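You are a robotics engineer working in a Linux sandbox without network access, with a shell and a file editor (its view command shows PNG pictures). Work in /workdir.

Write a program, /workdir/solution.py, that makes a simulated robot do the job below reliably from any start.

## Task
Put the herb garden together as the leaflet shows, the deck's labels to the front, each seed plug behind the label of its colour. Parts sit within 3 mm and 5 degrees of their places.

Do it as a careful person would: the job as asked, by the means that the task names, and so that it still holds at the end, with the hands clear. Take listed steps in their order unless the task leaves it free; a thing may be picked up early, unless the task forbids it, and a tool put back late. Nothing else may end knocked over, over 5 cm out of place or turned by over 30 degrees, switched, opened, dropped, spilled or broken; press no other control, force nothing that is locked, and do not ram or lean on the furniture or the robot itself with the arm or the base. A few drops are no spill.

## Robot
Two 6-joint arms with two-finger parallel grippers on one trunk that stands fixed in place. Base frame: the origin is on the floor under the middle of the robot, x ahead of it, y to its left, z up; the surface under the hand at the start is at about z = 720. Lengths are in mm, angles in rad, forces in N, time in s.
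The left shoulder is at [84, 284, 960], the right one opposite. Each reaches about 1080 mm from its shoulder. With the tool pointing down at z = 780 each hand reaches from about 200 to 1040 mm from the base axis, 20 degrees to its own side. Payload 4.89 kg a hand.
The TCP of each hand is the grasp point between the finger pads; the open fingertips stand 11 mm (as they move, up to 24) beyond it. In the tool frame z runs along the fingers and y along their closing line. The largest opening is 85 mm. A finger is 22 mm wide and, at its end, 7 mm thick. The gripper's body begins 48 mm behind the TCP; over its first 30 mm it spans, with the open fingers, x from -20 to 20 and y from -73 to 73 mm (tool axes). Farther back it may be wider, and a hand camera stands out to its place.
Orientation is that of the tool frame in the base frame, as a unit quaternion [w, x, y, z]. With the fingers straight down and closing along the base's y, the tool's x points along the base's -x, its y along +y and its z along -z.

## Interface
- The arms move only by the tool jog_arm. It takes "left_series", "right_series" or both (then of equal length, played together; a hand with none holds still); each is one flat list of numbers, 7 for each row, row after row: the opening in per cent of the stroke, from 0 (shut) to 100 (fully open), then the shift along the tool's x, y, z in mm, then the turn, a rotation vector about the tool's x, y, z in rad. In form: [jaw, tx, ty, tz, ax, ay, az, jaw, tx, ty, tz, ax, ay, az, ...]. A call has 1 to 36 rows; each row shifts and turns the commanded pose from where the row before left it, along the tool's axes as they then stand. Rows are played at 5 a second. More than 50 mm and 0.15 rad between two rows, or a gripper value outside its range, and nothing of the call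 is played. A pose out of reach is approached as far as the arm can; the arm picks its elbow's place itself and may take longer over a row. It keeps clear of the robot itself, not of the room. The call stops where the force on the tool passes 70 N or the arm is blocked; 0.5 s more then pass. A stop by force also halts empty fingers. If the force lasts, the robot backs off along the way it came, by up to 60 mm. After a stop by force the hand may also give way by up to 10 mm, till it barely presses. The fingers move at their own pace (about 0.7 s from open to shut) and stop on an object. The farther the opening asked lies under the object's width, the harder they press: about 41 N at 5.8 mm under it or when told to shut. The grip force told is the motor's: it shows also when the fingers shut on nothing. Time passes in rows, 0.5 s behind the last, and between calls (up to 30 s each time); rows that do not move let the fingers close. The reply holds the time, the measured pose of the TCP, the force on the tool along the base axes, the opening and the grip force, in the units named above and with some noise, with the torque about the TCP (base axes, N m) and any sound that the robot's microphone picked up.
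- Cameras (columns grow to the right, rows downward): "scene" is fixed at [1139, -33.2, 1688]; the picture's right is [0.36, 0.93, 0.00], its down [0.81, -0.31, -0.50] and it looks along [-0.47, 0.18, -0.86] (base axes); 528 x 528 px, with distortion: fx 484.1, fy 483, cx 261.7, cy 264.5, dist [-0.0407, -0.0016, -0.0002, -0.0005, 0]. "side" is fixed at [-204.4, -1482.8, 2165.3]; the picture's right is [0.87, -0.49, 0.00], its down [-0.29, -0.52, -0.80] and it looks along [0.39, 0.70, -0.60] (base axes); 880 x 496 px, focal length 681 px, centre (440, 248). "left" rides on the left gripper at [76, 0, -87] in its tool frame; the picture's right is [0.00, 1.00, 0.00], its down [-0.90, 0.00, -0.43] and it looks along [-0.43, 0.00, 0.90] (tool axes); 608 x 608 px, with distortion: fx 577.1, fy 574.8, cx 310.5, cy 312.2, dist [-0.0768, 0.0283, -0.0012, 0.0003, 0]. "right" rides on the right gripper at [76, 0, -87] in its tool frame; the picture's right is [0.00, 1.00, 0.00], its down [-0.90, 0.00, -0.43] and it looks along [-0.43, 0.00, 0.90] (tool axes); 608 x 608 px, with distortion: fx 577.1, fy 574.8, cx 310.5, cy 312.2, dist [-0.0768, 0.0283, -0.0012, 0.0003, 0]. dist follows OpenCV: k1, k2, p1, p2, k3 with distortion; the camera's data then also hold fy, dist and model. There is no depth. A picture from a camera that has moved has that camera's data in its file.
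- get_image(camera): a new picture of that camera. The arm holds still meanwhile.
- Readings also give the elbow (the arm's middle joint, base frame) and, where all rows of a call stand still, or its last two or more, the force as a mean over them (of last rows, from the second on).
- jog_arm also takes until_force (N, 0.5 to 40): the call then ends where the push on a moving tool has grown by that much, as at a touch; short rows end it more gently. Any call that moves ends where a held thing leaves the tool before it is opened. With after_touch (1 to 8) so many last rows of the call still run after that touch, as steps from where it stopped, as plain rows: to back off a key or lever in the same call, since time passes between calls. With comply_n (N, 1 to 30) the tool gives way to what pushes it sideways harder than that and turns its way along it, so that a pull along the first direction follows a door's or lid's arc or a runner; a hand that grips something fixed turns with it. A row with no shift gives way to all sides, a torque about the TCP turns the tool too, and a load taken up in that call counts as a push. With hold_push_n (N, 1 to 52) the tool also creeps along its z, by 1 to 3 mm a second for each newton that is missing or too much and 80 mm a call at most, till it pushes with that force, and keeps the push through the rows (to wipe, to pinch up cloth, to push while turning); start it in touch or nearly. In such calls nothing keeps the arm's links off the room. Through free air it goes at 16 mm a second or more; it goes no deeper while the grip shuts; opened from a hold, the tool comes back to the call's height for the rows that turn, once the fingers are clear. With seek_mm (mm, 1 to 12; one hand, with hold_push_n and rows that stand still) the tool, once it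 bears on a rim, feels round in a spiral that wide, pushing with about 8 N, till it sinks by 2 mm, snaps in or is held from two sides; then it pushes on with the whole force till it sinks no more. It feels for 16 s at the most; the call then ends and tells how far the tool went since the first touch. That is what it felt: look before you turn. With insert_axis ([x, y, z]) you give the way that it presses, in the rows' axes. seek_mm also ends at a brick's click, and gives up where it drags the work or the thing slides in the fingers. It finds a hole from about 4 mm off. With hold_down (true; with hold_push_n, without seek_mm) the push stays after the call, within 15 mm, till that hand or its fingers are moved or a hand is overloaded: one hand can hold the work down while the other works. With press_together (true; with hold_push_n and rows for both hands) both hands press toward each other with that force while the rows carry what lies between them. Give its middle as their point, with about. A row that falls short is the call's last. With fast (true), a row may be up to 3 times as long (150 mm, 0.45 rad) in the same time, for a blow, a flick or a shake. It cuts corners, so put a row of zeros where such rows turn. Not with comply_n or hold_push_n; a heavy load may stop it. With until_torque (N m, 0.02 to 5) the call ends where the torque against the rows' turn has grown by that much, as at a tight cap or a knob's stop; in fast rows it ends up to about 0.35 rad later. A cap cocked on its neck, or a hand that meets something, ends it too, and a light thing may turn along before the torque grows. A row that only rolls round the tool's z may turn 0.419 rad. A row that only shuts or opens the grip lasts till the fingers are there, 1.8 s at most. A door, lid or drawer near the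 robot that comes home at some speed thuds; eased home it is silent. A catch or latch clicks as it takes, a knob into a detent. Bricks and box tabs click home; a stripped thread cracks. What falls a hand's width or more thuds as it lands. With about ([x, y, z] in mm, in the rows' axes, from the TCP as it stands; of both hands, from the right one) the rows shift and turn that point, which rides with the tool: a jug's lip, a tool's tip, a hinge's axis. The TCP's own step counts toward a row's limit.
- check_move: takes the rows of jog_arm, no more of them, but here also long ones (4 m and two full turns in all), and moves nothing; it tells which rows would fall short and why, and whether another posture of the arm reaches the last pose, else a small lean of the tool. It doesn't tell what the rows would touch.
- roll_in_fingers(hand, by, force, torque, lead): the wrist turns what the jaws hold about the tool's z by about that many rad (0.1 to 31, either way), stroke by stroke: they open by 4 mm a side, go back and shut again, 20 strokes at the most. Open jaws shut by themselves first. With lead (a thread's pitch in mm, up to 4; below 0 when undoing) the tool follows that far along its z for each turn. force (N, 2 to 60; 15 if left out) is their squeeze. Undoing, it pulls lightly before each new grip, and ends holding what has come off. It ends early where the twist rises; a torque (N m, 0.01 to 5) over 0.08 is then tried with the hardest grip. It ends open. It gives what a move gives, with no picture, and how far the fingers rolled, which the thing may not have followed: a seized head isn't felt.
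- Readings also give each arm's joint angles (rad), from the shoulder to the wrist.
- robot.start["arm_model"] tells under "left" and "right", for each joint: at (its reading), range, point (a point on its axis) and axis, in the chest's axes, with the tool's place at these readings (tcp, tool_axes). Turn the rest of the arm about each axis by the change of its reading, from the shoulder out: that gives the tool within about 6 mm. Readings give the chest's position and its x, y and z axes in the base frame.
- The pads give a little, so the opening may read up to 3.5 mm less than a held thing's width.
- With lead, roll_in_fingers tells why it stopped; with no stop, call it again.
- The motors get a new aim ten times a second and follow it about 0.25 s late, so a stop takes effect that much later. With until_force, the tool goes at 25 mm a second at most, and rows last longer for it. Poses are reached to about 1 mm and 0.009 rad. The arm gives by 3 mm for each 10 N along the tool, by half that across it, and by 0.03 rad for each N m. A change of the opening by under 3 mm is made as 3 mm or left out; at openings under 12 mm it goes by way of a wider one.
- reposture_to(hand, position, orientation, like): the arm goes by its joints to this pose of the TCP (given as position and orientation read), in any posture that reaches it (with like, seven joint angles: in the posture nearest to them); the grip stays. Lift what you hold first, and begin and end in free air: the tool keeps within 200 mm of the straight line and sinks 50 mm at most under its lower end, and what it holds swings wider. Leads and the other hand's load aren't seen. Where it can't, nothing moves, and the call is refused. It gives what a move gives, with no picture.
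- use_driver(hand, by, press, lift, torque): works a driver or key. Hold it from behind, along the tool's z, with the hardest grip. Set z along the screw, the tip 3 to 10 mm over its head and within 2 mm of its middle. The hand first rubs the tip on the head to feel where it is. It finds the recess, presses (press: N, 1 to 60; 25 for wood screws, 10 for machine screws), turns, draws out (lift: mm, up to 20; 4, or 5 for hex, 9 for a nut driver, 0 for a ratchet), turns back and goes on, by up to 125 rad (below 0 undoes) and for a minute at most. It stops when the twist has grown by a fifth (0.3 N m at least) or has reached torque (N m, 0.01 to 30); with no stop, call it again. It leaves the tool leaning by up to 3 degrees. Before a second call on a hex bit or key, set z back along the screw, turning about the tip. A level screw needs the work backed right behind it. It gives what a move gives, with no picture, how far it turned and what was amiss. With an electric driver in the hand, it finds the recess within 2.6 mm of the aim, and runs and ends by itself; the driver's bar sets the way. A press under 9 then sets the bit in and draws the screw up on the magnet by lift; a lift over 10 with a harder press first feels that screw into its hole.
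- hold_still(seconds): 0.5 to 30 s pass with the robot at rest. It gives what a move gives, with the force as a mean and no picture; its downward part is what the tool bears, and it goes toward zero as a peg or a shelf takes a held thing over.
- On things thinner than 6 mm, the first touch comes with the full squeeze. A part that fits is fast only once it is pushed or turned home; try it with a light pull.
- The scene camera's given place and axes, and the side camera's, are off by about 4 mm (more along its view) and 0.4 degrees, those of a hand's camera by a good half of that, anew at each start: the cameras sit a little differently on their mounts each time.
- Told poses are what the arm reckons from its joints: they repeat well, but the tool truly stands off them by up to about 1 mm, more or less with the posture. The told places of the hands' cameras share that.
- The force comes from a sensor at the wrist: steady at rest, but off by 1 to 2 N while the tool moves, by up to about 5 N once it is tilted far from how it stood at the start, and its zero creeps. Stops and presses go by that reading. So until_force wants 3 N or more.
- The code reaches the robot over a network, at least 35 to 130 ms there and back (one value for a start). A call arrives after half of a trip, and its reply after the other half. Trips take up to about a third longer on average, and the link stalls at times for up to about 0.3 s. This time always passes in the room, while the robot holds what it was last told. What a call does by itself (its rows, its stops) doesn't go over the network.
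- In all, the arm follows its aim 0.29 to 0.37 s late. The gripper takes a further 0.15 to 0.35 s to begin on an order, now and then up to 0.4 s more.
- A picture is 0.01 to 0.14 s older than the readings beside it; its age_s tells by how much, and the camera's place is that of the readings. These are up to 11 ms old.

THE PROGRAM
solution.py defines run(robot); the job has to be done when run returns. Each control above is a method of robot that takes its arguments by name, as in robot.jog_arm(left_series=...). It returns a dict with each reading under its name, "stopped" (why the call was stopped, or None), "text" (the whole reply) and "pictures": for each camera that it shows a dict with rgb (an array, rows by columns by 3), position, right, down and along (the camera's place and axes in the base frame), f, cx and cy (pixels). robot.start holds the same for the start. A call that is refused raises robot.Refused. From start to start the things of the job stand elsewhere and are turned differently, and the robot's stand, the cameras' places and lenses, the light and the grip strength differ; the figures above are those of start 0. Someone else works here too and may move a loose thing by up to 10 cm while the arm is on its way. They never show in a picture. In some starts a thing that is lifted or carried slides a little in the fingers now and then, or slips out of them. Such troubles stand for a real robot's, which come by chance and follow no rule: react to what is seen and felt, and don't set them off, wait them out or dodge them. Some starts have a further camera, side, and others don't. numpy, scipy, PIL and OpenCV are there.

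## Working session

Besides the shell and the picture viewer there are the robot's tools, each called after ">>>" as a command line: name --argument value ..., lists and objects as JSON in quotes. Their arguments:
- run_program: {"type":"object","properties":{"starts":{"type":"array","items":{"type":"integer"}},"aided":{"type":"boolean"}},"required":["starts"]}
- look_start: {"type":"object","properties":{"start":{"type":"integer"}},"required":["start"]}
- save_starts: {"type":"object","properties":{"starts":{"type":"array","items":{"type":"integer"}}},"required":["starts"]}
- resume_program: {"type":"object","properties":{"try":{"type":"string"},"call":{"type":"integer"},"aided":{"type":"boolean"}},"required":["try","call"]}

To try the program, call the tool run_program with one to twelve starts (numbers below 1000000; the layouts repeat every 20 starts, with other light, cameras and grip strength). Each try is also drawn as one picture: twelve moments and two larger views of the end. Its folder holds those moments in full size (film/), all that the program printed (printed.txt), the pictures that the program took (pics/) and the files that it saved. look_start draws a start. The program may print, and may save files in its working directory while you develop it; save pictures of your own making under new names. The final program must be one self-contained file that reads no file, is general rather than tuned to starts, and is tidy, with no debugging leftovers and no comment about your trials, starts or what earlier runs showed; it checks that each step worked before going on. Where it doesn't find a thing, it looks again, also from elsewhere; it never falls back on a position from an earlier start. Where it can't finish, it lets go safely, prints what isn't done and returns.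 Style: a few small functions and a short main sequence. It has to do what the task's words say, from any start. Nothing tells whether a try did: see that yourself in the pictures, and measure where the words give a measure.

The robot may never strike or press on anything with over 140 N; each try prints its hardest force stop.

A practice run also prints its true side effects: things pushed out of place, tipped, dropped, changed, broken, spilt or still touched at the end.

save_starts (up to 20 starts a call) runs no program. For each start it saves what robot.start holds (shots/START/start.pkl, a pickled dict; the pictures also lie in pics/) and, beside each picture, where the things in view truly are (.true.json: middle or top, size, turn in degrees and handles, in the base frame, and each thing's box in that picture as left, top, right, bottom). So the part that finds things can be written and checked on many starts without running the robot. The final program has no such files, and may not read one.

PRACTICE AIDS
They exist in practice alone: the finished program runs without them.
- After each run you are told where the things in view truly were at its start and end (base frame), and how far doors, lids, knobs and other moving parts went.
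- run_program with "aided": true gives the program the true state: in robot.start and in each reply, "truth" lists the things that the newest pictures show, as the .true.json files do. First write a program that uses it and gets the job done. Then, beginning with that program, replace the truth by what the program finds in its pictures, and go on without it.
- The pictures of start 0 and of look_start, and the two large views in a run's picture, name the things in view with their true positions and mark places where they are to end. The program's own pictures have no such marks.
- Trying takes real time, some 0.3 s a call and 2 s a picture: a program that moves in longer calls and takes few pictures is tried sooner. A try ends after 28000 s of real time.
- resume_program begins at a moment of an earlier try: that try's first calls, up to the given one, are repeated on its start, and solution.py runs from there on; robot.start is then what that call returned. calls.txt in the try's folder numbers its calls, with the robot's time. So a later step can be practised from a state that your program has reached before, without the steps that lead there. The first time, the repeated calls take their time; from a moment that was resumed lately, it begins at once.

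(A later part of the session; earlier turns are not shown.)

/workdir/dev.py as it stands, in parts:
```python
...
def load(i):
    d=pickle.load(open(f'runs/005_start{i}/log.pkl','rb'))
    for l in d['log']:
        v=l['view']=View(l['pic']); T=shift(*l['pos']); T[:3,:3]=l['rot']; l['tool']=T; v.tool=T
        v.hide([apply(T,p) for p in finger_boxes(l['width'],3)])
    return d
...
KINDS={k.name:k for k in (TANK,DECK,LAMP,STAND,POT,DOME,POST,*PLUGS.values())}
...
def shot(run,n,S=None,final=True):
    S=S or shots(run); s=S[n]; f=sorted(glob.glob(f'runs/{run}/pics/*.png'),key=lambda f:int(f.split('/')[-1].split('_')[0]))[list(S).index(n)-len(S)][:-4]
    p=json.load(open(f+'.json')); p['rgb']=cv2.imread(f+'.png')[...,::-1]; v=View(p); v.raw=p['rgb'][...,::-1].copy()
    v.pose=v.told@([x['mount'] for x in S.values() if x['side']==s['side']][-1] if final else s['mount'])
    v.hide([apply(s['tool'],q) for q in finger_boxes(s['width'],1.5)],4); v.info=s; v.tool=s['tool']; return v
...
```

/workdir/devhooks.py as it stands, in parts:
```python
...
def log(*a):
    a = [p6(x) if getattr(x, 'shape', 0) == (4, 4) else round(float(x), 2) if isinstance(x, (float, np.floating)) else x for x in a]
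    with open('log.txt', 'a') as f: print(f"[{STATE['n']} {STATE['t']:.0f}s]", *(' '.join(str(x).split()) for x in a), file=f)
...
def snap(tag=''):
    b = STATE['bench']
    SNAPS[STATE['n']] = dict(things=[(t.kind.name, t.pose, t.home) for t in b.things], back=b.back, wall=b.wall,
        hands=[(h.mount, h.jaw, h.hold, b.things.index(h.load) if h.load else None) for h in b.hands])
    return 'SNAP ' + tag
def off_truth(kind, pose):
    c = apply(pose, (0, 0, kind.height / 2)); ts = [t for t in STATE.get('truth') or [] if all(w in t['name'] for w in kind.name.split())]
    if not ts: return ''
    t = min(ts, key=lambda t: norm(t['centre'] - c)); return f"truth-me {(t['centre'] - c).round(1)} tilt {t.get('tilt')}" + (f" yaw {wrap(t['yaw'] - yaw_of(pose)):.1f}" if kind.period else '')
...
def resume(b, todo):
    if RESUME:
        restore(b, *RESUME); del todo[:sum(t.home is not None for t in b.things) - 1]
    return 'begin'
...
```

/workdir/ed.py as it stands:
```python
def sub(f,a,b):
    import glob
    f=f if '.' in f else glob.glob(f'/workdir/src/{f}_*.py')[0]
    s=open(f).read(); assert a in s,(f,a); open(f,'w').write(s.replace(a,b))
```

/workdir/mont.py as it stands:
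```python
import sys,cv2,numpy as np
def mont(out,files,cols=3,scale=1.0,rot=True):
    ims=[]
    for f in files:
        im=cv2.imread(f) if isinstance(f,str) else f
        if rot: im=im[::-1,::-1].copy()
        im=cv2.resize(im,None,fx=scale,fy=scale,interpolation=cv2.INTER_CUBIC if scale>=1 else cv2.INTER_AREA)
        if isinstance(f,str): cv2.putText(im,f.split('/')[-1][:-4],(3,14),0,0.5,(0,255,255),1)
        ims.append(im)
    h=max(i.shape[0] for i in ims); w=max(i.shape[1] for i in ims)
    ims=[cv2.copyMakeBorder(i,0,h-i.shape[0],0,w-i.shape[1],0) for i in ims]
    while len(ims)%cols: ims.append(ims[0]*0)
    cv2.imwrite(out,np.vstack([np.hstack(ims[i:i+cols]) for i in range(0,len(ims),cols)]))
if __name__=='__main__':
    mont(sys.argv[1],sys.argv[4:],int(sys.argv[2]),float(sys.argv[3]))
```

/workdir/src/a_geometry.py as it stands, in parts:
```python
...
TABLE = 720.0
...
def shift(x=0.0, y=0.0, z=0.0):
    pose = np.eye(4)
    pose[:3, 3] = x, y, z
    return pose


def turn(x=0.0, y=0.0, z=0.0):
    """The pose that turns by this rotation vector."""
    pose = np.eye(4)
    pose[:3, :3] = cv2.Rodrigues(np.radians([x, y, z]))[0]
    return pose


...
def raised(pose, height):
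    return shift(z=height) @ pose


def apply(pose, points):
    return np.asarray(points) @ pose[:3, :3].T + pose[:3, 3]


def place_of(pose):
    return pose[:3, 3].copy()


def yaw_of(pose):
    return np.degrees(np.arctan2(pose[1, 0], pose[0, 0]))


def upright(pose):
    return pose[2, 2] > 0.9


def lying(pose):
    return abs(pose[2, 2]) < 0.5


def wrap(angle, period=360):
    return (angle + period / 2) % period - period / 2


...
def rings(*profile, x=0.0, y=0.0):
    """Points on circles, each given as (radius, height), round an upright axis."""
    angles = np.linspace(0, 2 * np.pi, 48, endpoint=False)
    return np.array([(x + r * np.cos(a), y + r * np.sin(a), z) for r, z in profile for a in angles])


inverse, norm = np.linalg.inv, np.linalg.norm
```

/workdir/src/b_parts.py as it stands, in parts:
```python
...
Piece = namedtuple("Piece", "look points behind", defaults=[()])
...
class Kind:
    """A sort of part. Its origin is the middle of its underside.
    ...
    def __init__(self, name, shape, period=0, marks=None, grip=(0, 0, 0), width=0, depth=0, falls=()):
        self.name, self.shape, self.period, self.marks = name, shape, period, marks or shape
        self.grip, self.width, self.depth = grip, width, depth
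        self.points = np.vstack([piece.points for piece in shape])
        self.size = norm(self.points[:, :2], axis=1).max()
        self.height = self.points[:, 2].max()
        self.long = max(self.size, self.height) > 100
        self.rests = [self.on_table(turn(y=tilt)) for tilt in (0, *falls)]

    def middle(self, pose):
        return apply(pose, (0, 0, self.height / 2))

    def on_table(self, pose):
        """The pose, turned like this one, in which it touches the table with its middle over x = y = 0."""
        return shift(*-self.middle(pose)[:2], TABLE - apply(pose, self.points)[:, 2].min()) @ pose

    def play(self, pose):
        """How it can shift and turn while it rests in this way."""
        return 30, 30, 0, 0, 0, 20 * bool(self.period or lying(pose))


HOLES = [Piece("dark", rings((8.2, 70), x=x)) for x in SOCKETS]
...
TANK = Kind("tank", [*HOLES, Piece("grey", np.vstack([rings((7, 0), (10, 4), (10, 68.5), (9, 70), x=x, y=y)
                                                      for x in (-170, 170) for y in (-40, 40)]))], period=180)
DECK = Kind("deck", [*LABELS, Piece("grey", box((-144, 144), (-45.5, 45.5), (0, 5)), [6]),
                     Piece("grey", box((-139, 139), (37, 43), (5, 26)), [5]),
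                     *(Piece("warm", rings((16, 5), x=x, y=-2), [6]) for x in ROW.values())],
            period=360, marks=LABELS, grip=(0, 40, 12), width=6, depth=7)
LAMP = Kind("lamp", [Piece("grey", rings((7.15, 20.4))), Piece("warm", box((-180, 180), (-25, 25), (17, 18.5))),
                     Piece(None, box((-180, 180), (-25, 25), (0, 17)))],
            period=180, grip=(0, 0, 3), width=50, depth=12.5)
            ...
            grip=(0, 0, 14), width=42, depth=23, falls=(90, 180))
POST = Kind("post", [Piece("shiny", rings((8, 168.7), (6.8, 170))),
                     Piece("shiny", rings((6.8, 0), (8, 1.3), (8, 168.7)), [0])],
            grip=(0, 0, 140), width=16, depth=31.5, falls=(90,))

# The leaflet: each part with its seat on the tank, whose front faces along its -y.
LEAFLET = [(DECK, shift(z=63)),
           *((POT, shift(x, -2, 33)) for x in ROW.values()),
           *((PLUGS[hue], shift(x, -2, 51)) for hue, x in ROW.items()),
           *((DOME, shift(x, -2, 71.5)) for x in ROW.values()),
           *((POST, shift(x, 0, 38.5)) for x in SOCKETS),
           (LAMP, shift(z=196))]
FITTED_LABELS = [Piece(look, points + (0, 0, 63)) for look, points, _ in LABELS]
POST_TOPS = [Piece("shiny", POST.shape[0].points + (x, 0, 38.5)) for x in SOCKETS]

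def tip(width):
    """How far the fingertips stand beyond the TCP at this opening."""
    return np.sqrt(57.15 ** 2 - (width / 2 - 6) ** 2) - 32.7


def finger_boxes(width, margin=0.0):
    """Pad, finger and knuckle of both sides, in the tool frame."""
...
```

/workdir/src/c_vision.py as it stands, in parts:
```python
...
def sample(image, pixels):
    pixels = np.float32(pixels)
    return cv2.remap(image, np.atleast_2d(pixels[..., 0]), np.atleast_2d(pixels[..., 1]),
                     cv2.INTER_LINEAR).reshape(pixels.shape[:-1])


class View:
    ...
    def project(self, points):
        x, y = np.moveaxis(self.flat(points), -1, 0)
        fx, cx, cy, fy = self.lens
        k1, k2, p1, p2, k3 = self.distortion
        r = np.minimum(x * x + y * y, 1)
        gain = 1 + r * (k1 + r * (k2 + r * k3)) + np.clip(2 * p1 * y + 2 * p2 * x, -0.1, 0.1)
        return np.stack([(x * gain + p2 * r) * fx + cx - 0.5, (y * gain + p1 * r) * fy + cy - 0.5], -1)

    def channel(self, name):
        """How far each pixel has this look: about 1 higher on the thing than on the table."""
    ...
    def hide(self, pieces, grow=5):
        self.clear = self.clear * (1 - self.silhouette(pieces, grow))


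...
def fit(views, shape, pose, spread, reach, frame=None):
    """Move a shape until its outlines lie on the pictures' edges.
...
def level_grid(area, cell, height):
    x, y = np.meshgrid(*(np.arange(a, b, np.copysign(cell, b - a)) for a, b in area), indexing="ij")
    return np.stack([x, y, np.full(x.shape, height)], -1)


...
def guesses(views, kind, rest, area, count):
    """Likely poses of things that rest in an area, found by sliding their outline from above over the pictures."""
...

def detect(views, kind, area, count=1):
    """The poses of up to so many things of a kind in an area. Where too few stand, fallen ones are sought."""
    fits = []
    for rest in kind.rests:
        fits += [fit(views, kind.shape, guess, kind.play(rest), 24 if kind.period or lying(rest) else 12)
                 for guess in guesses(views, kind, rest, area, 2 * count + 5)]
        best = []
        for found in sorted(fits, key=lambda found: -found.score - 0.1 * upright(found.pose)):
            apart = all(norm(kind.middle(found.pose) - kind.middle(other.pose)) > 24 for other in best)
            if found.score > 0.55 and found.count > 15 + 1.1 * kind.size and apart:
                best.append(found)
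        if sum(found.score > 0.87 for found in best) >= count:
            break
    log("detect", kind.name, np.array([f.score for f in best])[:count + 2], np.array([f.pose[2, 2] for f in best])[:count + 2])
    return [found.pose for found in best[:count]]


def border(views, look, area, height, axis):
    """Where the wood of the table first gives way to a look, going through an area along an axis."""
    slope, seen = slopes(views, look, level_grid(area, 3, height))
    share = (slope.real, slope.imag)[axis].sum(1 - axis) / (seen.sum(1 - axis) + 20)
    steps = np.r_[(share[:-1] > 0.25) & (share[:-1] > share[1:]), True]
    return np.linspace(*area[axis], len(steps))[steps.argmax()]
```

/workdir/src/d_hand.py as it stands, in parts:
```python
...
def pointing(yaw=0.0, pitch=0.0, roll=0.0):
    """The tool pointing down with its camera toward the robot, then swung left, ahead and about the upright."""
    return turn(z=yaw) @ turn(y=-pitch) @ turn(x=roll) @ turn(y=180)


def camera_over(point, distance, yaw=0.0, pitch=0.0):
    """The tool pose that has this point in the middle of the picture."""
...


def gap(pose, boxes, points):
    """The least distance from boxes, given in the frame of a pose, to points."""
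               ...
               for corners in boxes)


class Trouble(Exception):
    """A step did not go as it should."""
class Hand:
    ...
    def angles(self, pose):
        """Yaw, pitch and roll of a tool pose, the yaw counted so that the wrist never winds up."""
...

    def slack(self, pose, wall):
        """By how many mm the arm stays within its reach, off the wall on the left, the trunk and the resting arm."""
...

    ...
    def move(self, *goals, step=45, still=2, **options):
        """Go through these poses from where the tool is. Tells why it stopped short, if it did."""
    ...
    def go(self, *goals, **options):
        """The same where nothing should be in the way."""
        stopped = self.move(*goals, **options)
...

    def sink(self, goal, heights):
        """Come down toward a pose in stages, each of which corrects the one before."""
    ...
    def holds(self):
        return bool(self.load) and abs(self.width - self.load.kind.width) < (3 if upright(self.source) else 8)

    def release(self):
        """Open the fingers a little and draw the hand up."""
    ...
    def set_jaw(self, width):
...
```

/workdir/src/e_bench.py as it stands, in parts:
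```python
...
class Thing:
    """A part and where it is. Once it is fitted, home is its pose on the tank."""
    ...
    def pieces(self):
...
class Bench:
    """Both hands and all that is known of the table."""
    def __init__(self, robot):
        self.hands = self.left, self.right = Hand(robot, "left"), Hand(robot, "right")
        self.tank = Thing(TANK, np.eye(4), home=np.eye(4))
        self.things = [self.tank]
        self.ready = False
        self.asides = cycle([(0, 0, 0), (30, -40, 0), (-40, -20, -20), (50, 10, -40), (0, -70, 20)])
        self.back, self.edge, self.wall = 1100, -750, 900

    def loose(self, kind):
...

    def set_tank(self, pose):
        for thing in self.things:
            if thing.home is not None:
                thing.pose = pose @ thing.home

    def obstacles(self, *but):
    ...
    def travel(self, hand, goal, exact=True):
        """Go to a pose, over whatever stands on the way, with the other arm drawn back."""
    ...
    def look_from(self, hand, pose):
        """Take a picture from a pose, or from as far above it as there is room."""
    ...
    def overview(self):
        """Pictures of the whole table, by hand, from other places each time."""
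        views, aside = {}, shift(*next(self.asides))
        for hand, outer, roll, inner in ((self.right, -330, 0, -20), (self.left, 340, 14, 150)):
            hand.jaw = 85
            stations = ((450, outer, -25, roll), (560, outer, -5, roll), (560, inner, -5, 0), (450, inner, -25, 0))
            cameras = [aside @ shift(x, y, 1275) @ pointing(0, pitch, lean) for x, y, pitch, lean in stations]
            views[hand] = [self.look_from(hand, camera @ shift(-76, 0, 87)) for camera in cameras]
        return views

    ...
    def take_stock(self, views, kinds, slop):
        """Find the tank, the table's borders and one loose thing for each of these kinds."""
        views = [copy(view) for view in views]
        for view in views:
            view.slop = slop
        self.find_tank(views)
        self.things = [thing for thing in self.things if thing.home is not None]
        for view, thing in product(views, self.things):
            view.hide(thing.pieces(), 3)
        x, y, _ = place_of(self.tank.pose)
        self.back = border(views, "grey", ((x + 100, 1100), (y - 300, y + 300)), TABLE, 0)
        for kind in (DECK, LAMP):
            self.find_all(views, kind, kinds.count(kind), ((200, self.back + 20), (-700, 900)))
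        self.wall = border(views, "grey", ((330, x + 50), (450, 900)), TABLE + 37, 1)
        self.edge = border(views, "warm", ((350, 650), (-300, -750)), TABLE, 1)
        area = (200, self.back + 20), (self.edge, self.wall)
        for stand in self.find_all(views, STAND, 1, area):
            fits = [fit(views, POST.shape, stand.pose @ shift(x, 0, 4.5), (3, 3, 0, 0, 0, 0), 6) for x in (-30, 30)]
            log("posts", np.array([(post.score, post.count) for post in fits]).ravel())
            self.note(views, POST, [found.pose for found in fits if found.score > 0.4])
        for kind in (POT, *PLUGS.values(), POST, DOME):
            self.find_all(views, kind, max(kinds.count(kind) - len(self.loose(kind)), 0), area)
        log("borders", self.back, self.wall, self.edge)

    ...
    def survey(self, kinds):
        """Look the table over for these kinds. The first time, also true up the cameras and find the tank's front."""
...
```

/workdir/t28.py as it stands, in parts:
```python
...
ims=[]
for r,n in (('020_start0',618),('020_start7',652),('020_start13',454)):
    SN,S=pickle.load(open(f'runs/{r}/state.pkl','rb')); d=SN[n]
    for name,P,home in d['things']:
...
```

View /workdir/v/a.png

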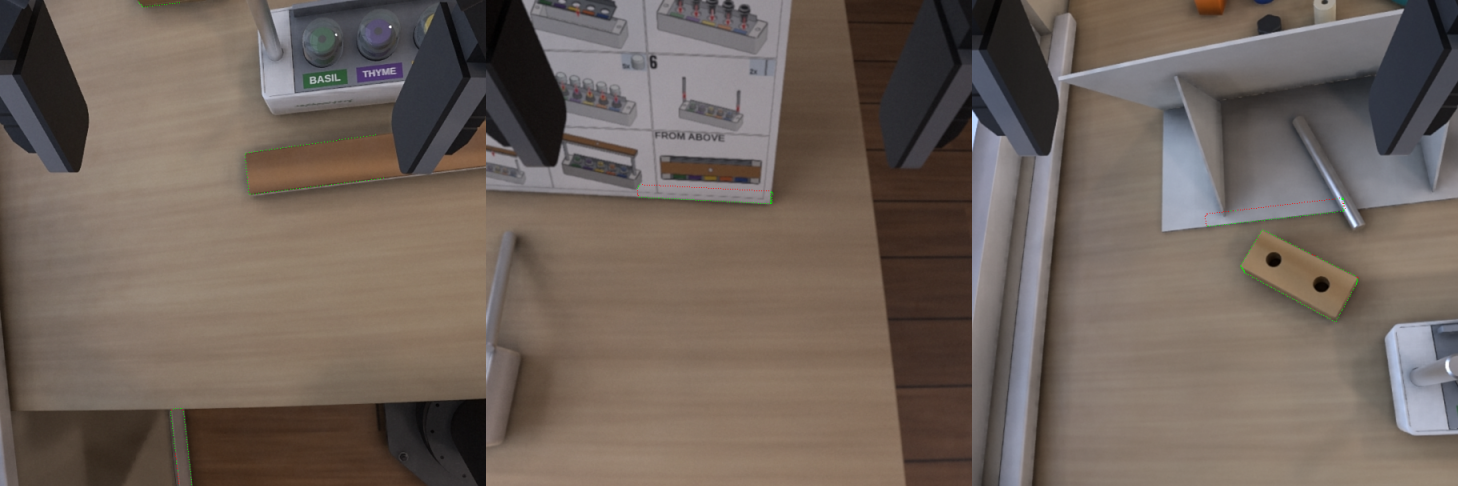

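```bash
cd /workdir; grep -c . /dev/null; grep "detect post" runs/0{19,20}_*/log.txt | awk '{print $1}' | tr '\n' ' '; cat > t29.py <<'EOF'
from dev import *
ims=[]
for r,n in (('020_start0',554),('020_start0',618),('020_start7',569),('020_start7',652),('020_start13',454)):
    SN,S=pickle.load(open(f'runs/{r}/state.pkl','rb')); d=SN[n]
    ns=list(S); ns=ns[ns.index(n)-7:ns.index(n)+1]; vs=[shot(r,m,S) for m in ns]
    for v in vs:
        for name,P,home in d['things']:
            if not (name=='post' and lying(P)): v.hide(Thing(KINDS[name],P).pieces(),3)
    g=level_grid(((1000,200),(700,-600)),2.7,TABLE+12)
    for look in ('grey','shiny'):
        w=[sample(v.clear,v.project(g))>.99 for v in vs]; m=sum(a*sample(v.channel(look),v.project(g)) for a,v in zip(w,vs))/np.maximum(sum(w),1)
        m=m-np.median(m[sum(w)>0]); ims.append(cv2.cvtColor(np.uint8(np.clip(90+150*m,0,255)*(sum(w)>0)),cv2.COLOR_GRAY2BGR))
mont('v/a.png',ims[0::2]+ims[1:2],3,1.0,False)
EOF
python3 t29.py
```

```text
0
runs/019_start0/log.txt:[151 runs/019_start0/log.txt:[194 runs/019_start0/log.txt:[232 runs/019_start0/log.txt:[270 runs/019_start0/log.txt:[304 runs/019_start0/log.txt:[330 runs/019_start0/log.txt:[364 runs/019_start0/log.txt:[398 runs/019_start1/log.txt:[146 runs/019_start1/log.txt:[189 runs/019_start1/log.txt:[227 runs/019_start1/log.txt:[265 runs/019_start1/log.txt:[307 runs/019_start1/log.txt:[325 runs/019_start1/log.txt:[383 runs/019_start1/log.txt:[405 runs/019_start1/log.txt:[423 runs/019_start4/log.txt:[141 runs/019_start4/log.txt:[215 runs/019_start4/log.txt:[554 runs/019_start4/log.txt:[671 runs/019_start4/log.txt:[689 runs/019_start4/log.txt:[707 runs/019_start7/log.txt:[142 runs/019_start7/log.txt:[185 runs/019_start7/log.txt:[223 runs/019_start7/log.txt:[261 runs/019_start7/log.txt:[299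 runs/019_start7/log.txt:[341 runs/019_start7/log.txt:[359 runs/019_start7/log.txt:[377 runs/020_start0/log.txt:[514 runs/020_start0/log.txt:[554 runs/020_start0/log.txt:[600 runs/020_start0/log.txt:[618 runs/020_start1/log.txt:[582 runs/020_start1/log.txt:[648 runs/020_start13/log.txt:[436 runs/020_start13/log.txt:[454 runs/020_start13/log.txt:[472 runs/020_start7/log.txt:[569 runs/020_start7/log.txt:[634 runs/020_start7/log.txt:[652 runs/020_start7/log.txt:[670 runs/020_start7/log.txt:[688 
```

View /workdir/v/a.png

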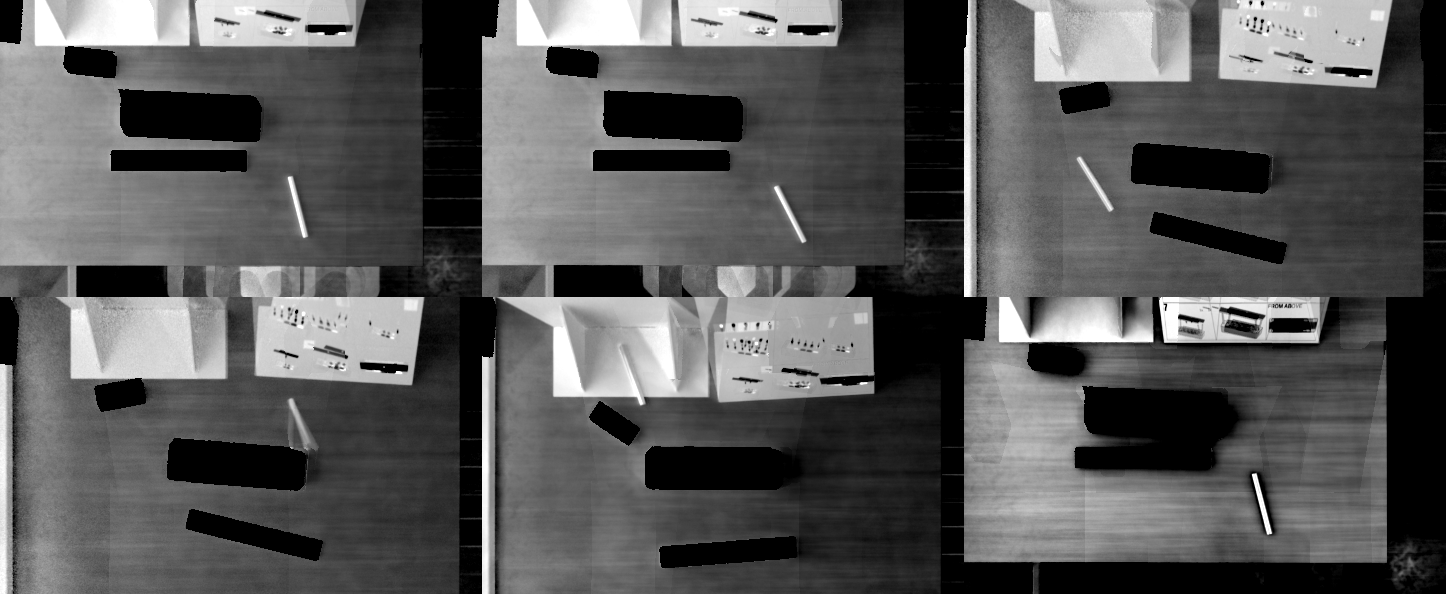

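```bash
cd /workdir && rm -rf src_v2 && cp -r src src_v2 && cat ed.py && cat > src/f_work.py <<'EOF'


# ---------------------------------------------------------------- planning a grasp

Plan = namedtuple("Plan", "cost pose opening")


def best_plan(bench, hand, plans, points, limit=99):
    """The cheapest plan under a limit, counting in how little room it leaves hand and arm on the way down."""
    best = Plan(limit, None, 0)
    for cost, pose, opening in sorted(plans, key=lambda plan: plan.cost):
        if cost > best.cost:
            break
        room = min(hand.slack(raised(pose, up), bench.wall) for up in (0, 90))
        for up in (0, 45, 90):
            room = min(room, hand.room(raised(pose, up), finger_boxes(opening), points)) if room > 1 else 0
        cost += max(12 - room, 0) ** 2 / 8
        if room > 1 and cost < best.cost:
            best = Plan(cost, pose, opening)
    return best


def grasp_at(point, width, yaw, pitch, roll=0):
    """The tool pose that has the fingertips, so far apart, on both sides of a point."""
    return shift(*point) @ pointing(yaw, pitch, roll) @ shift(-pitch / 7, 0, -tip(width))


def standing_grasps(bench, hand, kind, pose, seat):
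    """Grasps from above. Those are cheapest in which the hand also reaches the seat."""
    yaws = wrap(yaw_of(pose) + np.array([0, 180])) if kind.period else np.arange(-150, 151, 15)
    for pitch in (0, 15, -15, 30, -30):
        there = grasp_at(apply(bench.tank.pose @ seat, kind.grip), kind.width, -50 * hand.sign, pitch)
        cost = abs(pitch) / 4 + 7 * (hand.slack(raised(there, 90), bench.wall) < 15)
        for yaw in yaws:
            grasp = grasp_at(apply(pose, kind.grip), kind.width, yaw, pitch)
            yield Plan(cost + abs(yaw + 5 * hand.sign) / 60, grasp, kind.width + 14)


def fallen_grasps(kind, pose):
    """Leaning grasps from which a quarter turn of the hand raises the part's top, and dearer ones to carry it by."""
    heading, leans = np.degrees(np.arctan2(pose[1, 2], pose[0, 2])), []
    top = np.maximum(apply(pose, kind.grip), (-np.inf, -np.inf, TABLE + 0.8 * kind.size))
    for side in range(0, 360, 360 if lying(pose) else 30):
        leans += [(5, top, side + 180, 40, 0), (5, top, side, -50, 0)]
    for side, pitch, roll in product(range(0, 360, 180 if kind.long else 30), (0, 25, -25), (0, 14, -14, 28, -28)):
        cost = 17 + 3 * bool(side % 180) + 3 * bool(side % 90) + abs(pitch) / 25 + roll ** 2 / 100
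        leans += [(cost, kind.middle(pose), side, pitch, roll)] + [(cost + 2, top, side, pitch, roll)] * kind.long
    for cost, point, side, pitch, roll in leans:
        yaw = wrap(heading + side)
        grasp = grasp_at(point, kind.width, yaw, pitch, roll)
        opening = 14 + 2 * abs(apply(inverse(grasp) @ pose, kind.points)[:, 1]).max()
        fingers = apply(grasp, np.vstack(finger_boxes(opening) + finger_boxes(kind.width)))
        spare = (fingers[:, 2].min() - TABLE - 0.5) / -grasp[2, 2]
        if spare > 1:
            yield Plan(cost + abs(yaw) / 60, grasp @ shift(z=min(spare, 0.6 * kind.size)), opening)


def plan_grasp(bench, hand, thing, seat, slide=(0, 0, 0)):
    kind, pose = thing.kind, shift(*slide) @ thing.pose
    plans = list(standing_grasps(bench, hand, kind, pose, seat) if upright(pose) else fallen_grasps(kind, pose))
    if kind is POST and lying(pose):
        plans += fallen_grasps(kind, pose @ END_FOR_END)
    return best_plan(bench, hand, plans, bench.obstacles(thing))


def choose(bench, kind, seat):
    """The hand and the thing of a kind that go best together."""
    def cost(pair):
        hand, thing = pair
        across = max(-hand.sign * (thing.pose[1, 3] + bench.tank.pose[1, 3]), 0)
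        way = norm(place_of(hand.pose - thing.pose))
        return plan_grasp(bench, hand, thing, seat).cost + across / 200 + way / 500

    if not bench.loose(kind):
        raise Trouble(f"no {kind.name} is to be seen")
    return min(product(bench.hands, bench.loose(kind)), key=cost)


# ---------------------------------------------------------------- picking

def see(view, thing):
    """Measure a standing thing in a close picture."""
    found = fit([view], thing.kind.marks, thing.pose, thing.kind.play(thing.pose), 16)
    log("see", thing.kind.name, place_of(found.pose - thing.pose), found.score, off_truth(thing.kind, found.pose))
    return found


def confirm(bench, view, thing):
    """Make sure that a standing thing is still in its place, unless another one hides it."""
    sight = np.linspace(place_of(view.pose), apply(thing.pose, thing.kind.grip), 20)[:-3, None]
    found = see(view, thing)
    moved = found.score < 0.4 or norm(place_of(found.pose - thing.pose)) > 4
    if moved and norm(bench.obstacles(thing) - sight, axis=2).min() > 15:
        bench.forget(thing)


def examine(bench, hand, thing):
    """Look round a small thing's place, from above and from two sides, for where and how it rests."""
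    kind, spot = thing.kind, thing.kind.middle(thing.pose)
    stations = [camera_over(spot, 260 + kind.height, *angles) for angles in ((-50, 5), (0, -25), (50, 5))]
    hand.jaw = 85
    views = [bench.look_from(hand, pose) for pose in stations if hand.slack(pose, bench.wall) > 0]
    for view in views:
        view.slop = 3
        view.hide([points for other in bench.things if other is not thing for points in other.pieces()], 3)
    poses = views and detect(views, kind, spot[:2, None] + (-130, 130), hints=[thing.pose])
    log("EXAMINE", kind.name, len(views), *(x for pose in poses for x in (place_of(pose - thing.pose), pose[:3, 2], off_truth(kind, pose))))
    if not poses:
        bench.forget(thing)
    thing.pose = poses[0]


def locate(bench, hand, thing, seat):
    """Measure a thing from over its grasp, and look more thoroughly if it does not stand there plainly."""
    plan, score = plan_grasp(bench, hand, thing, seat), 0
    if upright(thing.pose) and plan.opening:
        hand.jaw = plan.opening
        station = plan.pose @ shift(z=-90 - thing.kind.size * bool(thing.kind.period))
        pose, score, _ = see(bench.look_from(hand, station), thing)
        thing.pose = pose if score > 0.4 else thing.pose
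    if thing.kind.period and plan.opening and score <= 0.4:
        bench.forget(thing)
    if not thing.kind.period and score < 0.7:
        examine(bench, hand, thing)


def make_room(bench, hand, thing, seat):
    """Slide the deck or the lamp, with the fingertips on it, to where the hand can take it."""
    kind, others = thing.kind, bench.obstacles(thing)
    for length, angle in product((20, 35, 50, 70), (180, 225, 135, 270, 90, 315, 45, 0)):
        slide = length * turn(z=angle)[:3, 0]
        free = all(gap(shift(*slide * share) @ thing.pose, [kind.points], others) > 8 for share in (0.5, 1))
        if free and plan_grasp(bench, hand, thing, seat, slide).cost < 3:
            break
    else:
        return
    spots = [(0, 0, 20)] if kind is LAMP else [(0, -33, 5), (0, 21, 5)]
    plans = [Plan(abs(pitch) / 4 + abs(yaw) / 60, grasp_at(apply(thing.pose, spot), 85, yaw, pitch), 85)
             for spot, pitch, yaw in product(spots, (0, 15, -15), wrap(yaw_of(thing.pose) + np.array([90, -90])))]
    touch = best_plan(bench, hand, plans, others).pose
    log("make room", kind.name, slide, touch)
    if touch is None:
        return
    hand.jaw = 85
    confirm(bench, bench.look_from(hand, touch @ shift(z=-250)), thing)
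    hand.go(raised(touch, 35))
    hand.sink(touch, [6])
    confirm(bench, hand.look(), thing)
    hand.move(raised(touch, -4), step=2, until_force=4)
    hand.move(still=3, hold_push_n=10)
    hand.move(shift(*slide) @ hand.pose, step=5, still=0, hold_push_n=10)
    hand.go(raised(hand.pose, 50))
    thing.pose = shift(*slide) @ thing.pose


def check_hold(hand):
    """See that the part is still in the fingers and how it sits there now. Gives the picture of what lies behind."""
    kind = hand.load.kind
    if not hand.holds():
        raise Trouble(f"the {kind.name} has slipped out of the hand")
    view = hand.look()
    spread = np.r_[0.3, 1, 5, np.array([0.3, 3, 0.3]) * kind.long]
    fits = [fit([view], kind.marks, raised(hand.load.pose, -drop), spread, 16, hand.pose @ shift(z=15))
            for drop in (0, 7, 14, 21)]
    seen = max(fits, key=lambda found: found.score + 0.15 * (found is fits[0]))
    log("hold", inverse(hand.pose) @ seen.pose @ inverse(hand.hold), seen.score, hand.width, off_truth(kind, seen.pose))
    if seen.score > 0.7:
        hand.load.pose, hand.hold = seen.pose, inverse(hand.pose) @ seen.pose
    view.hide(hand.load.pieces(), 8)
    return view


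def approach(bench, hand, plan):
    hand.jaw = plan.opening
    bench.travel(hand, raised(plan.pose, 40))
    hand.sink(plan.pose, (15, 0))


def take(hand, thing, grasp):
    """Close the fingers that have come down round a thing, and lift it."""
    if thing.kind is POST and apply(inverse(thing.pose), place_of(grasp))[2] < POST.height / 2:
        thing.pose = thing.pose @ END_FOR_END
    hand.set_jaw(max(thing.kind.width - (10 if upright(thing.pose) else 20), 0))
    hand.load, hand.source = thing, thing.pose
    hand.hold = inverse(shift(*place_of(hand.pose - grasp)) @ grasp) @ thing.pose
    if not hand.holds():
        raise Trouble(f"the fingers have missed the {thing.kind.name}")
    hand.go(raised(hand.pose, 60), step=20)
    check_hold(hand)


def pick(bench, kind, seat):
    """Take up a thing of a kind. Tells the hand that holds it."""
    hand, thing = choose(bench, kind, seat)
    if kind.period and plan_grasp(bench, hand, thing, seat).cost > 5:
        make_room(bench, hand, thing, seat)
    locate(bench, hand, thing, seat)
    plan = plan_grasp(bench, hand, thing, seat)
    if plan.pose is None:
        raise Trouble(f"there is no room to take the {kind.name}")
    log("PICK", kind.name, hand.side, place_of(thing.pose), thing.pose[:3, 2], plan.cost, hand.angles(plan.pose))
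    approach(bench, hand, plan)
    if upright(thing.pose):
        confirm(bench, hand.look(), thing)
    take(hand, thing, plan.pose)
    return hand


def set_down(bench, hand, pose):
    """Lower the part in the hand to a pose on the table, and let go once it bears."""
    goal = pose @ inverse(hand.hold)
    bench.travel(hand, raised(goal, 45))
    hand.sink(goal, [35])
    hand.move(raised(goal, -5), step=3, until_force=5)
    hand.load.pose = pose
    hand.release()


def set_aside(bench, hand):
    """Set the part down where there is room for either hand. A fallen one gets a quarter turn toward upright."""
    kind, points = hand.load.kind, bench.obstacles(hand.load)
    _, pitch, roll = hand.angles(hand.pose)
    if abs(pitch) > 35:
        pitch -= np.sign(pitch) * np.degrees(np.arccos(max(hand.load.pose[2, 2], 0)))
    xs, ys = np.arange(max(bench.near + 100, 340), bench.back - 60, 35), np.arange(bench.edge + 90, 470, 35)
    options = []
    for yaw in range(-135, 136, 45):
        rest = kind.on_table(pointing(yaw, pitch, roll * (abs(roll) > 5)) @ hand.hold)
        for x, y in product(xs, ys):
            free = min(gap(shift(x, y) @ rest, [kind.points], points), 70)
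            cost = (70 - free) ** 3 / 5000 + np.hypot(x - 520, y) / 100 + abs(yaw) / 60
            options += [(cost, shift(x, y) @ rest)] * int(free > 15)

    def easy(hand, plans):
        return best_plan(bench, hand, plans, points, limit=8).pose is not None

    for _, pose in sorted(options, key=lambda option: option[0]):
        if easy(hand, [Plan(5, pose @ inverse(hand.hold), min(hand.width + 20, 85))]):
            if upright(pose) or any(easy(other, fallen_grasps(kind, pose)) for other in bench.hands):
                log("ASIDE", kind.name, place_of(pose), hand.angles(pose @ inverse(hand.hold)), pose[:3, 2], gap(pose, [kind.points], points))
                return set_down(bench, hand, pose)
    raise Trouble(f"there is no room to set the {kind.name} down")


# ---------------------------------------------------------------- fitting

def plan_seat(bench, hand, seat):
    """The best tool pose for the part in its seat, of all that the part's shape allows."""
    kind = hand.load.kind
    poses = [bench.tank.pose @ seat @ turn(z=spin) @ inverse(hand.hold) for spin in range(0, 360, kind.period or 10)]
    plans = [Plan(abs(hand.angles(pose)[0] + 5 * hand.sign) / 30, pose, kind.width + 9) for pose in poses]
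    under = [thing for thing in bench.things if thing.home is not None and norm((thing.home - seat)[:2, 3]) < 1]
    return best_plan(bench, hand, plans, bench.obstacles(hand.load, *under)).pose


def measure_tank(bench, views, marks, seat):
    found = fit(views, marks, bench.tank.pose, (5, 5, 0, 0, 0, 1), 24, bench.tank.pose @ seat)
    log("aim", inverse(bench.tank.pose) @ found.pose, found.score, found.count, off_truth(TANK, found.pose))
    if found.score > 0.5:
        bench.set_tank(found.pose)
    return found.score > 0.5


def aim(bench, hand, seat):
    """Measure the tank anew, by the marks next to a seat and with the hand that brings the part."""
    kind = hand.load.kind
    marks = {DECK: HOLES, POST: HOLES, LAMP: POST_TOPS}.get(kind, FITTED_LABELS)
    stations = [(-125, -75, 100), (125, -75, 100)] if kind.period else [(30 * (kind is POST), 0, kind.depth + 35)]
    views = []
    for station in stations:
        bench.travel(hand, bench.tank.pose @ shift(*station) @ seat @ inverse(hand.hold), exact=False)
        views.append(check_hold(hand))
    if not measure_tank(bench, views, marks, seat):
        raise Trouble("the tank is no longer where it was")


def lead_deck(bench, hand):
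    """Dip a back corner of the deck into the tank, bring it to the end wall and the back wall, and level it."""
    def pose(aside, back, height, roll, pitch):
        corner = shift(144 + aside, 45.5 + back, height) @ turn(x=-roll, y=pitch)
        return bench.tank.pose @ corner @ shift(-144, -45.5) @ inverse(hand.hold)

    hand.go(pose(-3, -3, 100, 7, 2))
    for step in ((-3, -3, 84, 7, 2), (-3, -3, 75, 7, 2), (-3, -3, 66, 7, 2), (1.5, -3, 66, 7, 2),
                 (1.8, -3, 66.5, 7, 0), (1.5, 2.3, 66.5, 7, 0), (1.5, 2.8, 65, 0, 0)):
        check_hold(hand)
        hand.go(pose(*step), step=2, until_force=15)
        log("lead", step, inverse(pose(*step)) @ hand.pose, hand.force, hand.torque)


def line_up(hand, pose):
    """Bring the part just over a pose. The last stages only shift it, so the play in the wrist stays as it is."""
    hand.go(raised(pose, 35) @ inverse(hand.hold))
    hand.sink(pose @ inverse(hand.hold), [15])
    if hand.load.kind.long:
        check_hold(hand)
        hand.sink(pose @ inverse(hand.hold), [11])
    for height in (7, 5, 3):
        hand.go(shift(*place_of(raised(pose, height) - hand.load.pose)) @ hand.pose, until_force=8)
        log("line", inverse(pose) @ hand.load.pose)
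        if norm((pose - hand.load.pose)[:2, 3]) < 0.5:
            break


def insert(bench, hand, pose):
    """Lower the part until it bears, feeling round where it catches on a rim. Tells whether it got to this pose."""
    def proud():
        return (hand.pose - pose @ inverse(hand.hold))[2, 3]

    kind = hand.load.kind
    if kind is DECK:
        lead_deck(bench, hand)
    else:
        line_up(hand, raised(pose, kind.depth))
    bears = hand.move(raised(hand.pose, -proud() - 7), step=2.5, until_force=5)
    log("insert", bool(bears), place_of(hand.pose - pose @ inverse(hand.hold)), hand.width)
    if proud() > 2.2:
        check_hold(hand)
    if proud() > 2.2 and kind not in (DECK, POST):
        hand.move(still=3, hold_push_n=8, seek_mm=3, insert_axis=(-hand.pose[2, :3]).tolist())
        log("SEEK", place_of(hand.pose - pose @ inverse(hand.hold)))
    return bears and hand.holds() and -4 < proud() < (3 if kind.period else 5.5)


def feel_top(hand, thing):
    """By how much a round part stands proud of its seat, felt with the fingertips on its top."""
    hand.jaw, (yaw, pitch, _) = thing.kind.width - 16, hand.angles(hand.pose)
    touch = grasp_at(apply(thing.pose, (0, 0, thing.kind.height + abs(pitch) / 8)), hand.jaw, yaw, pitch)
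    hand.go(raised(touch, 20), step=20)
    hand.move(raised(touch, -8), step=3, until_force=4)
    proud = hand.pose[2, 3] - touch[2, 3]
    hand.go(raised(touch, 50))
    return proud


def sits(bench, hand, thing, seat):
    """Whether a part that has been let go is in its seat. Deck and lamp are looked at, the others are felt."""
    kind, thing.pose = thing.kind, bench.tank.pose @ seat
    if not kind.period:
        proud = feel_top(hand, thing)
        log("after", proud)
        thing.pose = raised(thing.pose, max(proud, 0))
        return -4 < proud < 3
    view = bench.look_from(hand, camera_over(place_of(thing.pose), 400))
    measure_tank(bench, [view], HOLES, seat)
    found = fit([view], kind.marks, bench.tank.pose @ seat, (2, 2, 2, 1, 1, 0.5), 8)
    error = inverse(bench.tank.pose @ seat) @ found.pose
    log("after", error, found.score, off_truth(kind, thing.pose))
    thing.pose = found.pose
    return found.score > 0.5 and norm(place_of(error)) < 3 and error[2, 2] > np.cos(np.radians(3))


def place(bench, hand, seat):
    """Fit the part in the hand and let go. If it does not sit, have another go, a post each time a little aside."""
    thing, kind = hand.load, hand.load.kind
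    for aside in np.array([(0, 0), (0, 0), (0, 2), (0, -2), (1.7, 1), (-1.7, -1), (1.7, -1), (-1.7, 1)]):
        aim(bench, hand, seat)
        if not insert(bench, hand, bench.tank.pose @ shift(*aside * (kind is POST)) @ seat):
            log("CAUGHT", kind.name)
            continue
        yaw, pitch, _ = hand.angles(hand.pose)
        hand.release()
        if sits(bench, hand, thing, seat):
            thing.home, thing.pose = seat, bench.tank.pose @ seat
            log(snap(kind.name))
            return
        log("AFTERBAD")
        grasp = grasp_at(apply(thing.pose, kind.grip), kind.width, yaw, pitch)
        approach(bench, hand, Plan(0, grasp, kind.width + 10))
        take(hand, thing, grasp)
    raise Trouble(f"the {kind.name} has not found its seat")


def assemble(bench, kind, seat):
    """Bring one part from the table to its seat, by way of a free spot where it takes a new grip or the other hand."""
    for _ in range(5):
        hand = pick(bench, kind, seat)
        tool = plan_seat(bench, hand, seat) if upright(hand.source) else None
        if tool is not None:
            return place(bench, hand, inverse(bench.tank.pose) @ tool @ hand.hold)
        set_aside(bench, hand)
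    raise Trouble(f"there is no room to fit the {kind.name}")


def let_go(bench):
    """Set down what a hand still holds, and forget the place of what it has lost."""
    for hand in bench.hands:
        with suppress(Trouble):
            if hand.holds() and hand.load.kind is POST:
                set_aside(bench, hand)
            if hand.holds():
                set_down(bench, hand, hand.source)
        if hand.holds():
            hand.move(raised(hand.pose, TABLE - hand.pose[2, 3]), step=4, until_force=5)
        if hand.load or hand.pose[2, 3] < TABLE + 300:
            bench.things = [thing for thing in bench.things if thing is not hand.load]
            hand.release()


def run(robot):
    bench, todo, failures = Bench(robot), list(LEAFLET), 0
    log(resume(bench, todo))
    while todo and failures < 6:
        kinds = [kind for kind, _ in todo]
        try:
            if failures > 1 or not bench.ready or len(bench.loose(kinds[0])) < kinds.count(kinds[0]):
                bench.survey(kinds)
                log(snap("survey"))
            assemble(bench, *todo[0])
            todo, failures = todo[1:], 0
        except (Trouble, robot.Refused) as trouble:
            log("TROUBLE", trouble)
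            print(f"Trouble: {trouble}")
            failures += 1
            let_go(bench)
    for hand in bench.hands:
        with suppress(Trouble):
            bench.travel(hand, hand.rest)
    print("Not fitted: " + ", ".join(kind.name for kind, _ in todo) if todo else "The herb garden is put together.")
EOF
python3 - <<'EOF'
from ed import sub
sub('b','''POST = Kind("post", [Piece("shiny", rings((8, 168.7), (6.8, 170))),
                     Piece("shiny", rings((6.8, 0), (8, 1.3), (8, 168.7)), [0])],
            grip=(0, 0, 140), width=16, depth=31.5, falls=(90,))
''','''POST = Kind("post", [Piece("grey", rings((7, 0), (7, 170)))],
            marks=[Piece("shiny", rings((8, 168.7), (6.8, 170))),
                   Piece("shiny", rings((6.8, 0), (8, 1.3), (8, 168.7)), [0])],
            grip=(0, 0, 140), width=16, depth=31.5, falls=(90,))
END_FOR_END = shift(z=POST.height) @ turn(y=180)
''')
sub('b','POST.shape[0].points','POST.marks[0].points')
sub('b','self.points = np.vstack([piece.points for piece in shape])','self.points = np.vstack([piece.points for piece in shape + self.marks])')
sub('b','self.long = max(self.size, self.height) > 100','self.long = bool(max(self.size, self.height) > 100)')
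sub('c','''def detect(views, kind, area, count=1):
    """The poses of up to so many things of a kind in an area. Where too few stand, fallen ones are sought."""
    fits = []
    for rest in kind.rests:
        fits += [fit(views, kind.shape, guess, kind.play(rest), 24 if kind.period or lying(rest) else 12)
                 for guess in guesses(views, kind, rest, area, 2 * count + 5)]
''','''def detect(views, kind, area, count=1, hints=()):
    """The poses of up to so many things of a kind in an area. Where too few stand, fallen ones are sought."""
    def settle(pose):
        shape = kind.marks if kind is POST and upright(pose) else kind.shape
        return fit(views, shape, pose, kind.play(pose), 24 if kind.period or lying(pose) else 12)

    fits = [settle(pose) for pose in hints]
    for rest in kind.rests:
        fits += [settle(guess) for guess in guesses(views, kind, rest, area, 2 * count + 5)]
''')
sub('d','''        return bool(self.load) and abs(self.width - self.load.kind.width) < (3 if upright(self.source) else 8)
''','''        if self.load and upright(self.source):
            return abs(self.width - self.load.kind.width) < 3
        return bool(self.load) and self.width > self.jaw + 4
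''')
sub('e','self.back, self.edge, self.wall = 1100, -750, 900','self.near, self.back, self.edge, self.wall = 200, 1100, -750, 900')
sub('e','''    def set_tank(self, pose):''','''    def forget(self, thing):
        self.things.remove(thing)
        raise Trouble(f"the {thing.kind.name} is no longer where it was")

    def set_tank(self, pose):''')
sub('e','''        area = (200, self.back + 20), (self.edge, self.wall)
''','''        self.near = border(views, "warm", ((380, 200), (340, 480)), TABLE, 0)
        area = (self.near, self.back + 20), (self.edge, self.wall)
''')
sub('e','fit(views, POST.shape, stand','fit(views, POST.marks, stand')
sub('e','self.back, self.wall, self.edge)','self.back, self.wall, self.edge, self.near)')
sub('e','''            views[hand] = [self.look_from(hand, camera @ shift(-76, 0, 87)) for camera in cameras]
''','''            poses = [camera @ shift(-76, 0, 87) for camera in cameras]
            if self.ready:
                behind = place_of(self.tank.pose) + (80, 90 * hand.sign, 0)
                poses += [pose for pitch in (-25, -15, -5) for pose in [camera_over(behind, 380, 0, pitch)]
                          if hand.slack(pose, self.wall) > 10][:1]
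            views[hand] = [self.look_from(hand, pose) for pose in poses]
''')
sub('e','"""Pictures of the whole table, by hand, from other places each time."""','"""Pictures of the whole table, by hand, from other places each time. Once it is known, also behind the tank."""')
EOF
cat t20.py; sed -i 's/b.back, b.wall = d\[.back.\], d\[.wall.\]/b.back, b.wall = d["back"], d["wall"]; b.near, b.edge = d.get("near", 250), d.get("edge", -450)/; s/back=b.back, wall=b.wall,/back=b.back, wall=b.wall, near=b.near, edge=b.edge,/' devhooks.py
```

```text
def sub(f,a,b):
    import glob
    f=f if '.' in f else glob.glob(f'/workdir/src/{f}_*.py')[0]
    s=open(f).read(); assert a in s,(f,a); open(f,'w').write(s.replace(a,b))
# offline take_stock on recorded surveys
from dev import *
import dev
class R: pass
def lg(tag,*a):
    if tag=='detect': print(a[0][:3],','.join('%d%s'%(100*x,'' if u>.9 else 'L' if u>-.5 else 'I') for x,u in list(zip(a[1],a[2]))[4 if len(a[1])>4 else 0:][:2]),end=' ')
    elif tag=='posts': print('posts',a[0][::2],end=' ')
    else: print(np.int32(a),end=' ')
dev.log=lg
kinds=[k for k,_ in LEAFLET]
for r in sorted(sum((glob.glob('runs/'+p+'*') for p in sys.argv[2:]),[])):
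    r=r[5:]; S=shots(r); ro=R(); ro.start=pickle.load(open('shots/0/start.pkl','rb')); b=Bench(ro)
    vs=[shot(r,n,S,final=sys.argv[1]!='8') for n in list(S)[:8]]; t=time.time(); print(r[9:],end=' ')
    try: b.take_stock(vs,kinds if sys.argv[1]!='8' else [DECK,LAMP],int(sys.argv[1]))
    except Trouble as e: print(e)
    print('%.0fs'%(time.time()-t))
```

```bash
cd /workdir && (timeout 560 python3 t20.py 3 020 019_start1 > o1.txt &) ; timeout 560 python3 t25.py 020_start0 020_start7 020_start13 020_start19 020_start1 > o2.txt; cat o2.txt; cut -c1-170 o1.txt
```

```text
0 160  pot77:77/33 | 94,100L | 100,100,100,99,98 | None 8s
0 441 | None | 100,98 | None 3s
0 514 | None | None | 84L [ 442 -102] 3s
0 554 | None | None | 97L [ 442 -103] 3s
0 600 | None | None | 85L [ 421 -131] 3s
0 618 | None | None | 81L [ 422 -130] 3s
7 160  pot77:77/0 | 96,94L | 100,100,100,99,98,69,69 | None 8s
7 299 | None | 100,100,100,98,98,67,57 | None 3s
7 370 plug90:90/-157 | None | 100,100,100,100,97,73,59 | None 5s
7 495 | None | 100,100,65,61 | None 3s
7 569 | None | None | 99L [504 347] 4s
7 634 | None | None | 58L,55L [ 777 -327] 4s
7 652 | None | None |  4s
7 670 | None | None |  4s
7 688 | None | None | 55L [ 644 -107] 4s
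13 436 | None | None |  3s
13 454 | None | None |  3s
13 472 | None | None |  3s
19 215 | None | 100,100,100,96,94 | None 4s
19 385 dome90:MISS | None | 100,59L,56L | None 5s
19 429 dome90:0/0 | None | 74,64L | None 4s
19 451 dome90:0/0 | None | 77 | None 4s
19 477 dome90:0/0 | None | 74,65L | None 4s
19 503 dome90:0/0 | None | 82 | None 4s
1 160  pot77:77/23 | 89,93L | 100,100,100,100,98 | None 8s
1 299 | None | 100,100,100,98,98 | None 3s
1 370 | None | 100,98,98,97,97 | None 3s
1 481 dome180:0/0 | None | 98,93 | None 3s
1 582 | None | None | 100L [473 486] 4s
1 648 | None | None | 98L [345 339] 4s
1 tan 99 dec 97 lam 99 sta 92,58 posts [0.9  0.88] pot 95 gre 100 pur 100 yel 100 ora 100 blu 100 dom 99 [ 835  700 -493  233] 6s
10 tan 99 dec 98 lam 99 sta 91 posts [0.83 0.89] pot 98 gre 100 pur 100 yel 100 ora 100 blu 100 dom 100 [ 883  607 -592  282] 6s
11 tan 98 dec 97 lam 99 sta 88 posts [0.86 0.95] pot 96 gre 100 pur 100 yel 100 ora 99 blu 99 dom 96 [ 732  607 -589  200] 6s
0 tan 99 dec 98 lam 99 sta 92 posts [0.95 0.96] pot 91 gre 97 pur 100 yel 100 ora 100 blu 100 dom 97 [ 882  748 -441  282] 6s
1 tan 99 dec 97 lam 99 sta 92,57 posts [0.91 0.89] pot 92 gre 100 pur 100 yel 100 ora 100 blu 100 dom 97 [ 835  700 -493  233] 6s
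13 tan 99 dec 98 lam 99 sta 89 posts [0.88 0.76] pot 92 gre 100 pur 100 yel 98 ora 100 blu 100 dom 100 [ 732  655 -544  200] 5s
14 tan 96 dec 88 lam 99 sta 91 posts [0.7  0.75] pot 94 gre 96 pur 97 yel 98 ora 100 blu 98 dom 91,69 [ 834  700 -490  230] 6s
15 tan 98 dec 98 lam 99 sta 91,56 posts [0.84 0.81] pot 98 gre 100 pur 100 yel 100 ora 100 blu 100 dom 97,61 [ 738  655 -544  200] 5s
16 tan 99 dec 97 lam 99 sta 90 posts [0.8  0.88] pot 97 gre 100 pur 100 yel 100 ora 100 blu 100 dom 92,68 [ 784  607 -592  200] 5s
17 tan 98 dec 95 lam 99,64 sta 94 posts [0.86 0.96] pot 97 gre 100 pur 100 yel 100 ora 100 blu 100 dom 98 [ 885  561 -750  282] 6s
18 tan 99 dec 98 lam 99 sta 90 posts [0.66 0.68] pot 98 gre 100 pur 100 yel 100 ora 100 blu 100 dom 100 [ 870  703 -493  282] 5s
19 tan 97 dec 98 lam 98 sta 91 posts [0.85 0.87] pot 97 gre 92 pur 100 yel 99 ora 100 blu 100 dom 100 [ 882  703 -490  282] 6s
2 tan 99 dec 99 lam 99,62 sta 88 posts [0.8  0.85] pot 98 gre 100 pur 100 yel 100 ora 98 blu 100 dom 100 [ 706  558 -750  200] 5s
7 tan 90 dec 91 lam 98 sta 92 posts [0.95 0.93] pot 80 gre 100 pur 99 yel 100 ora 100 blu 100 dom 99,69 [ 787  655 -544  200] 13s
```

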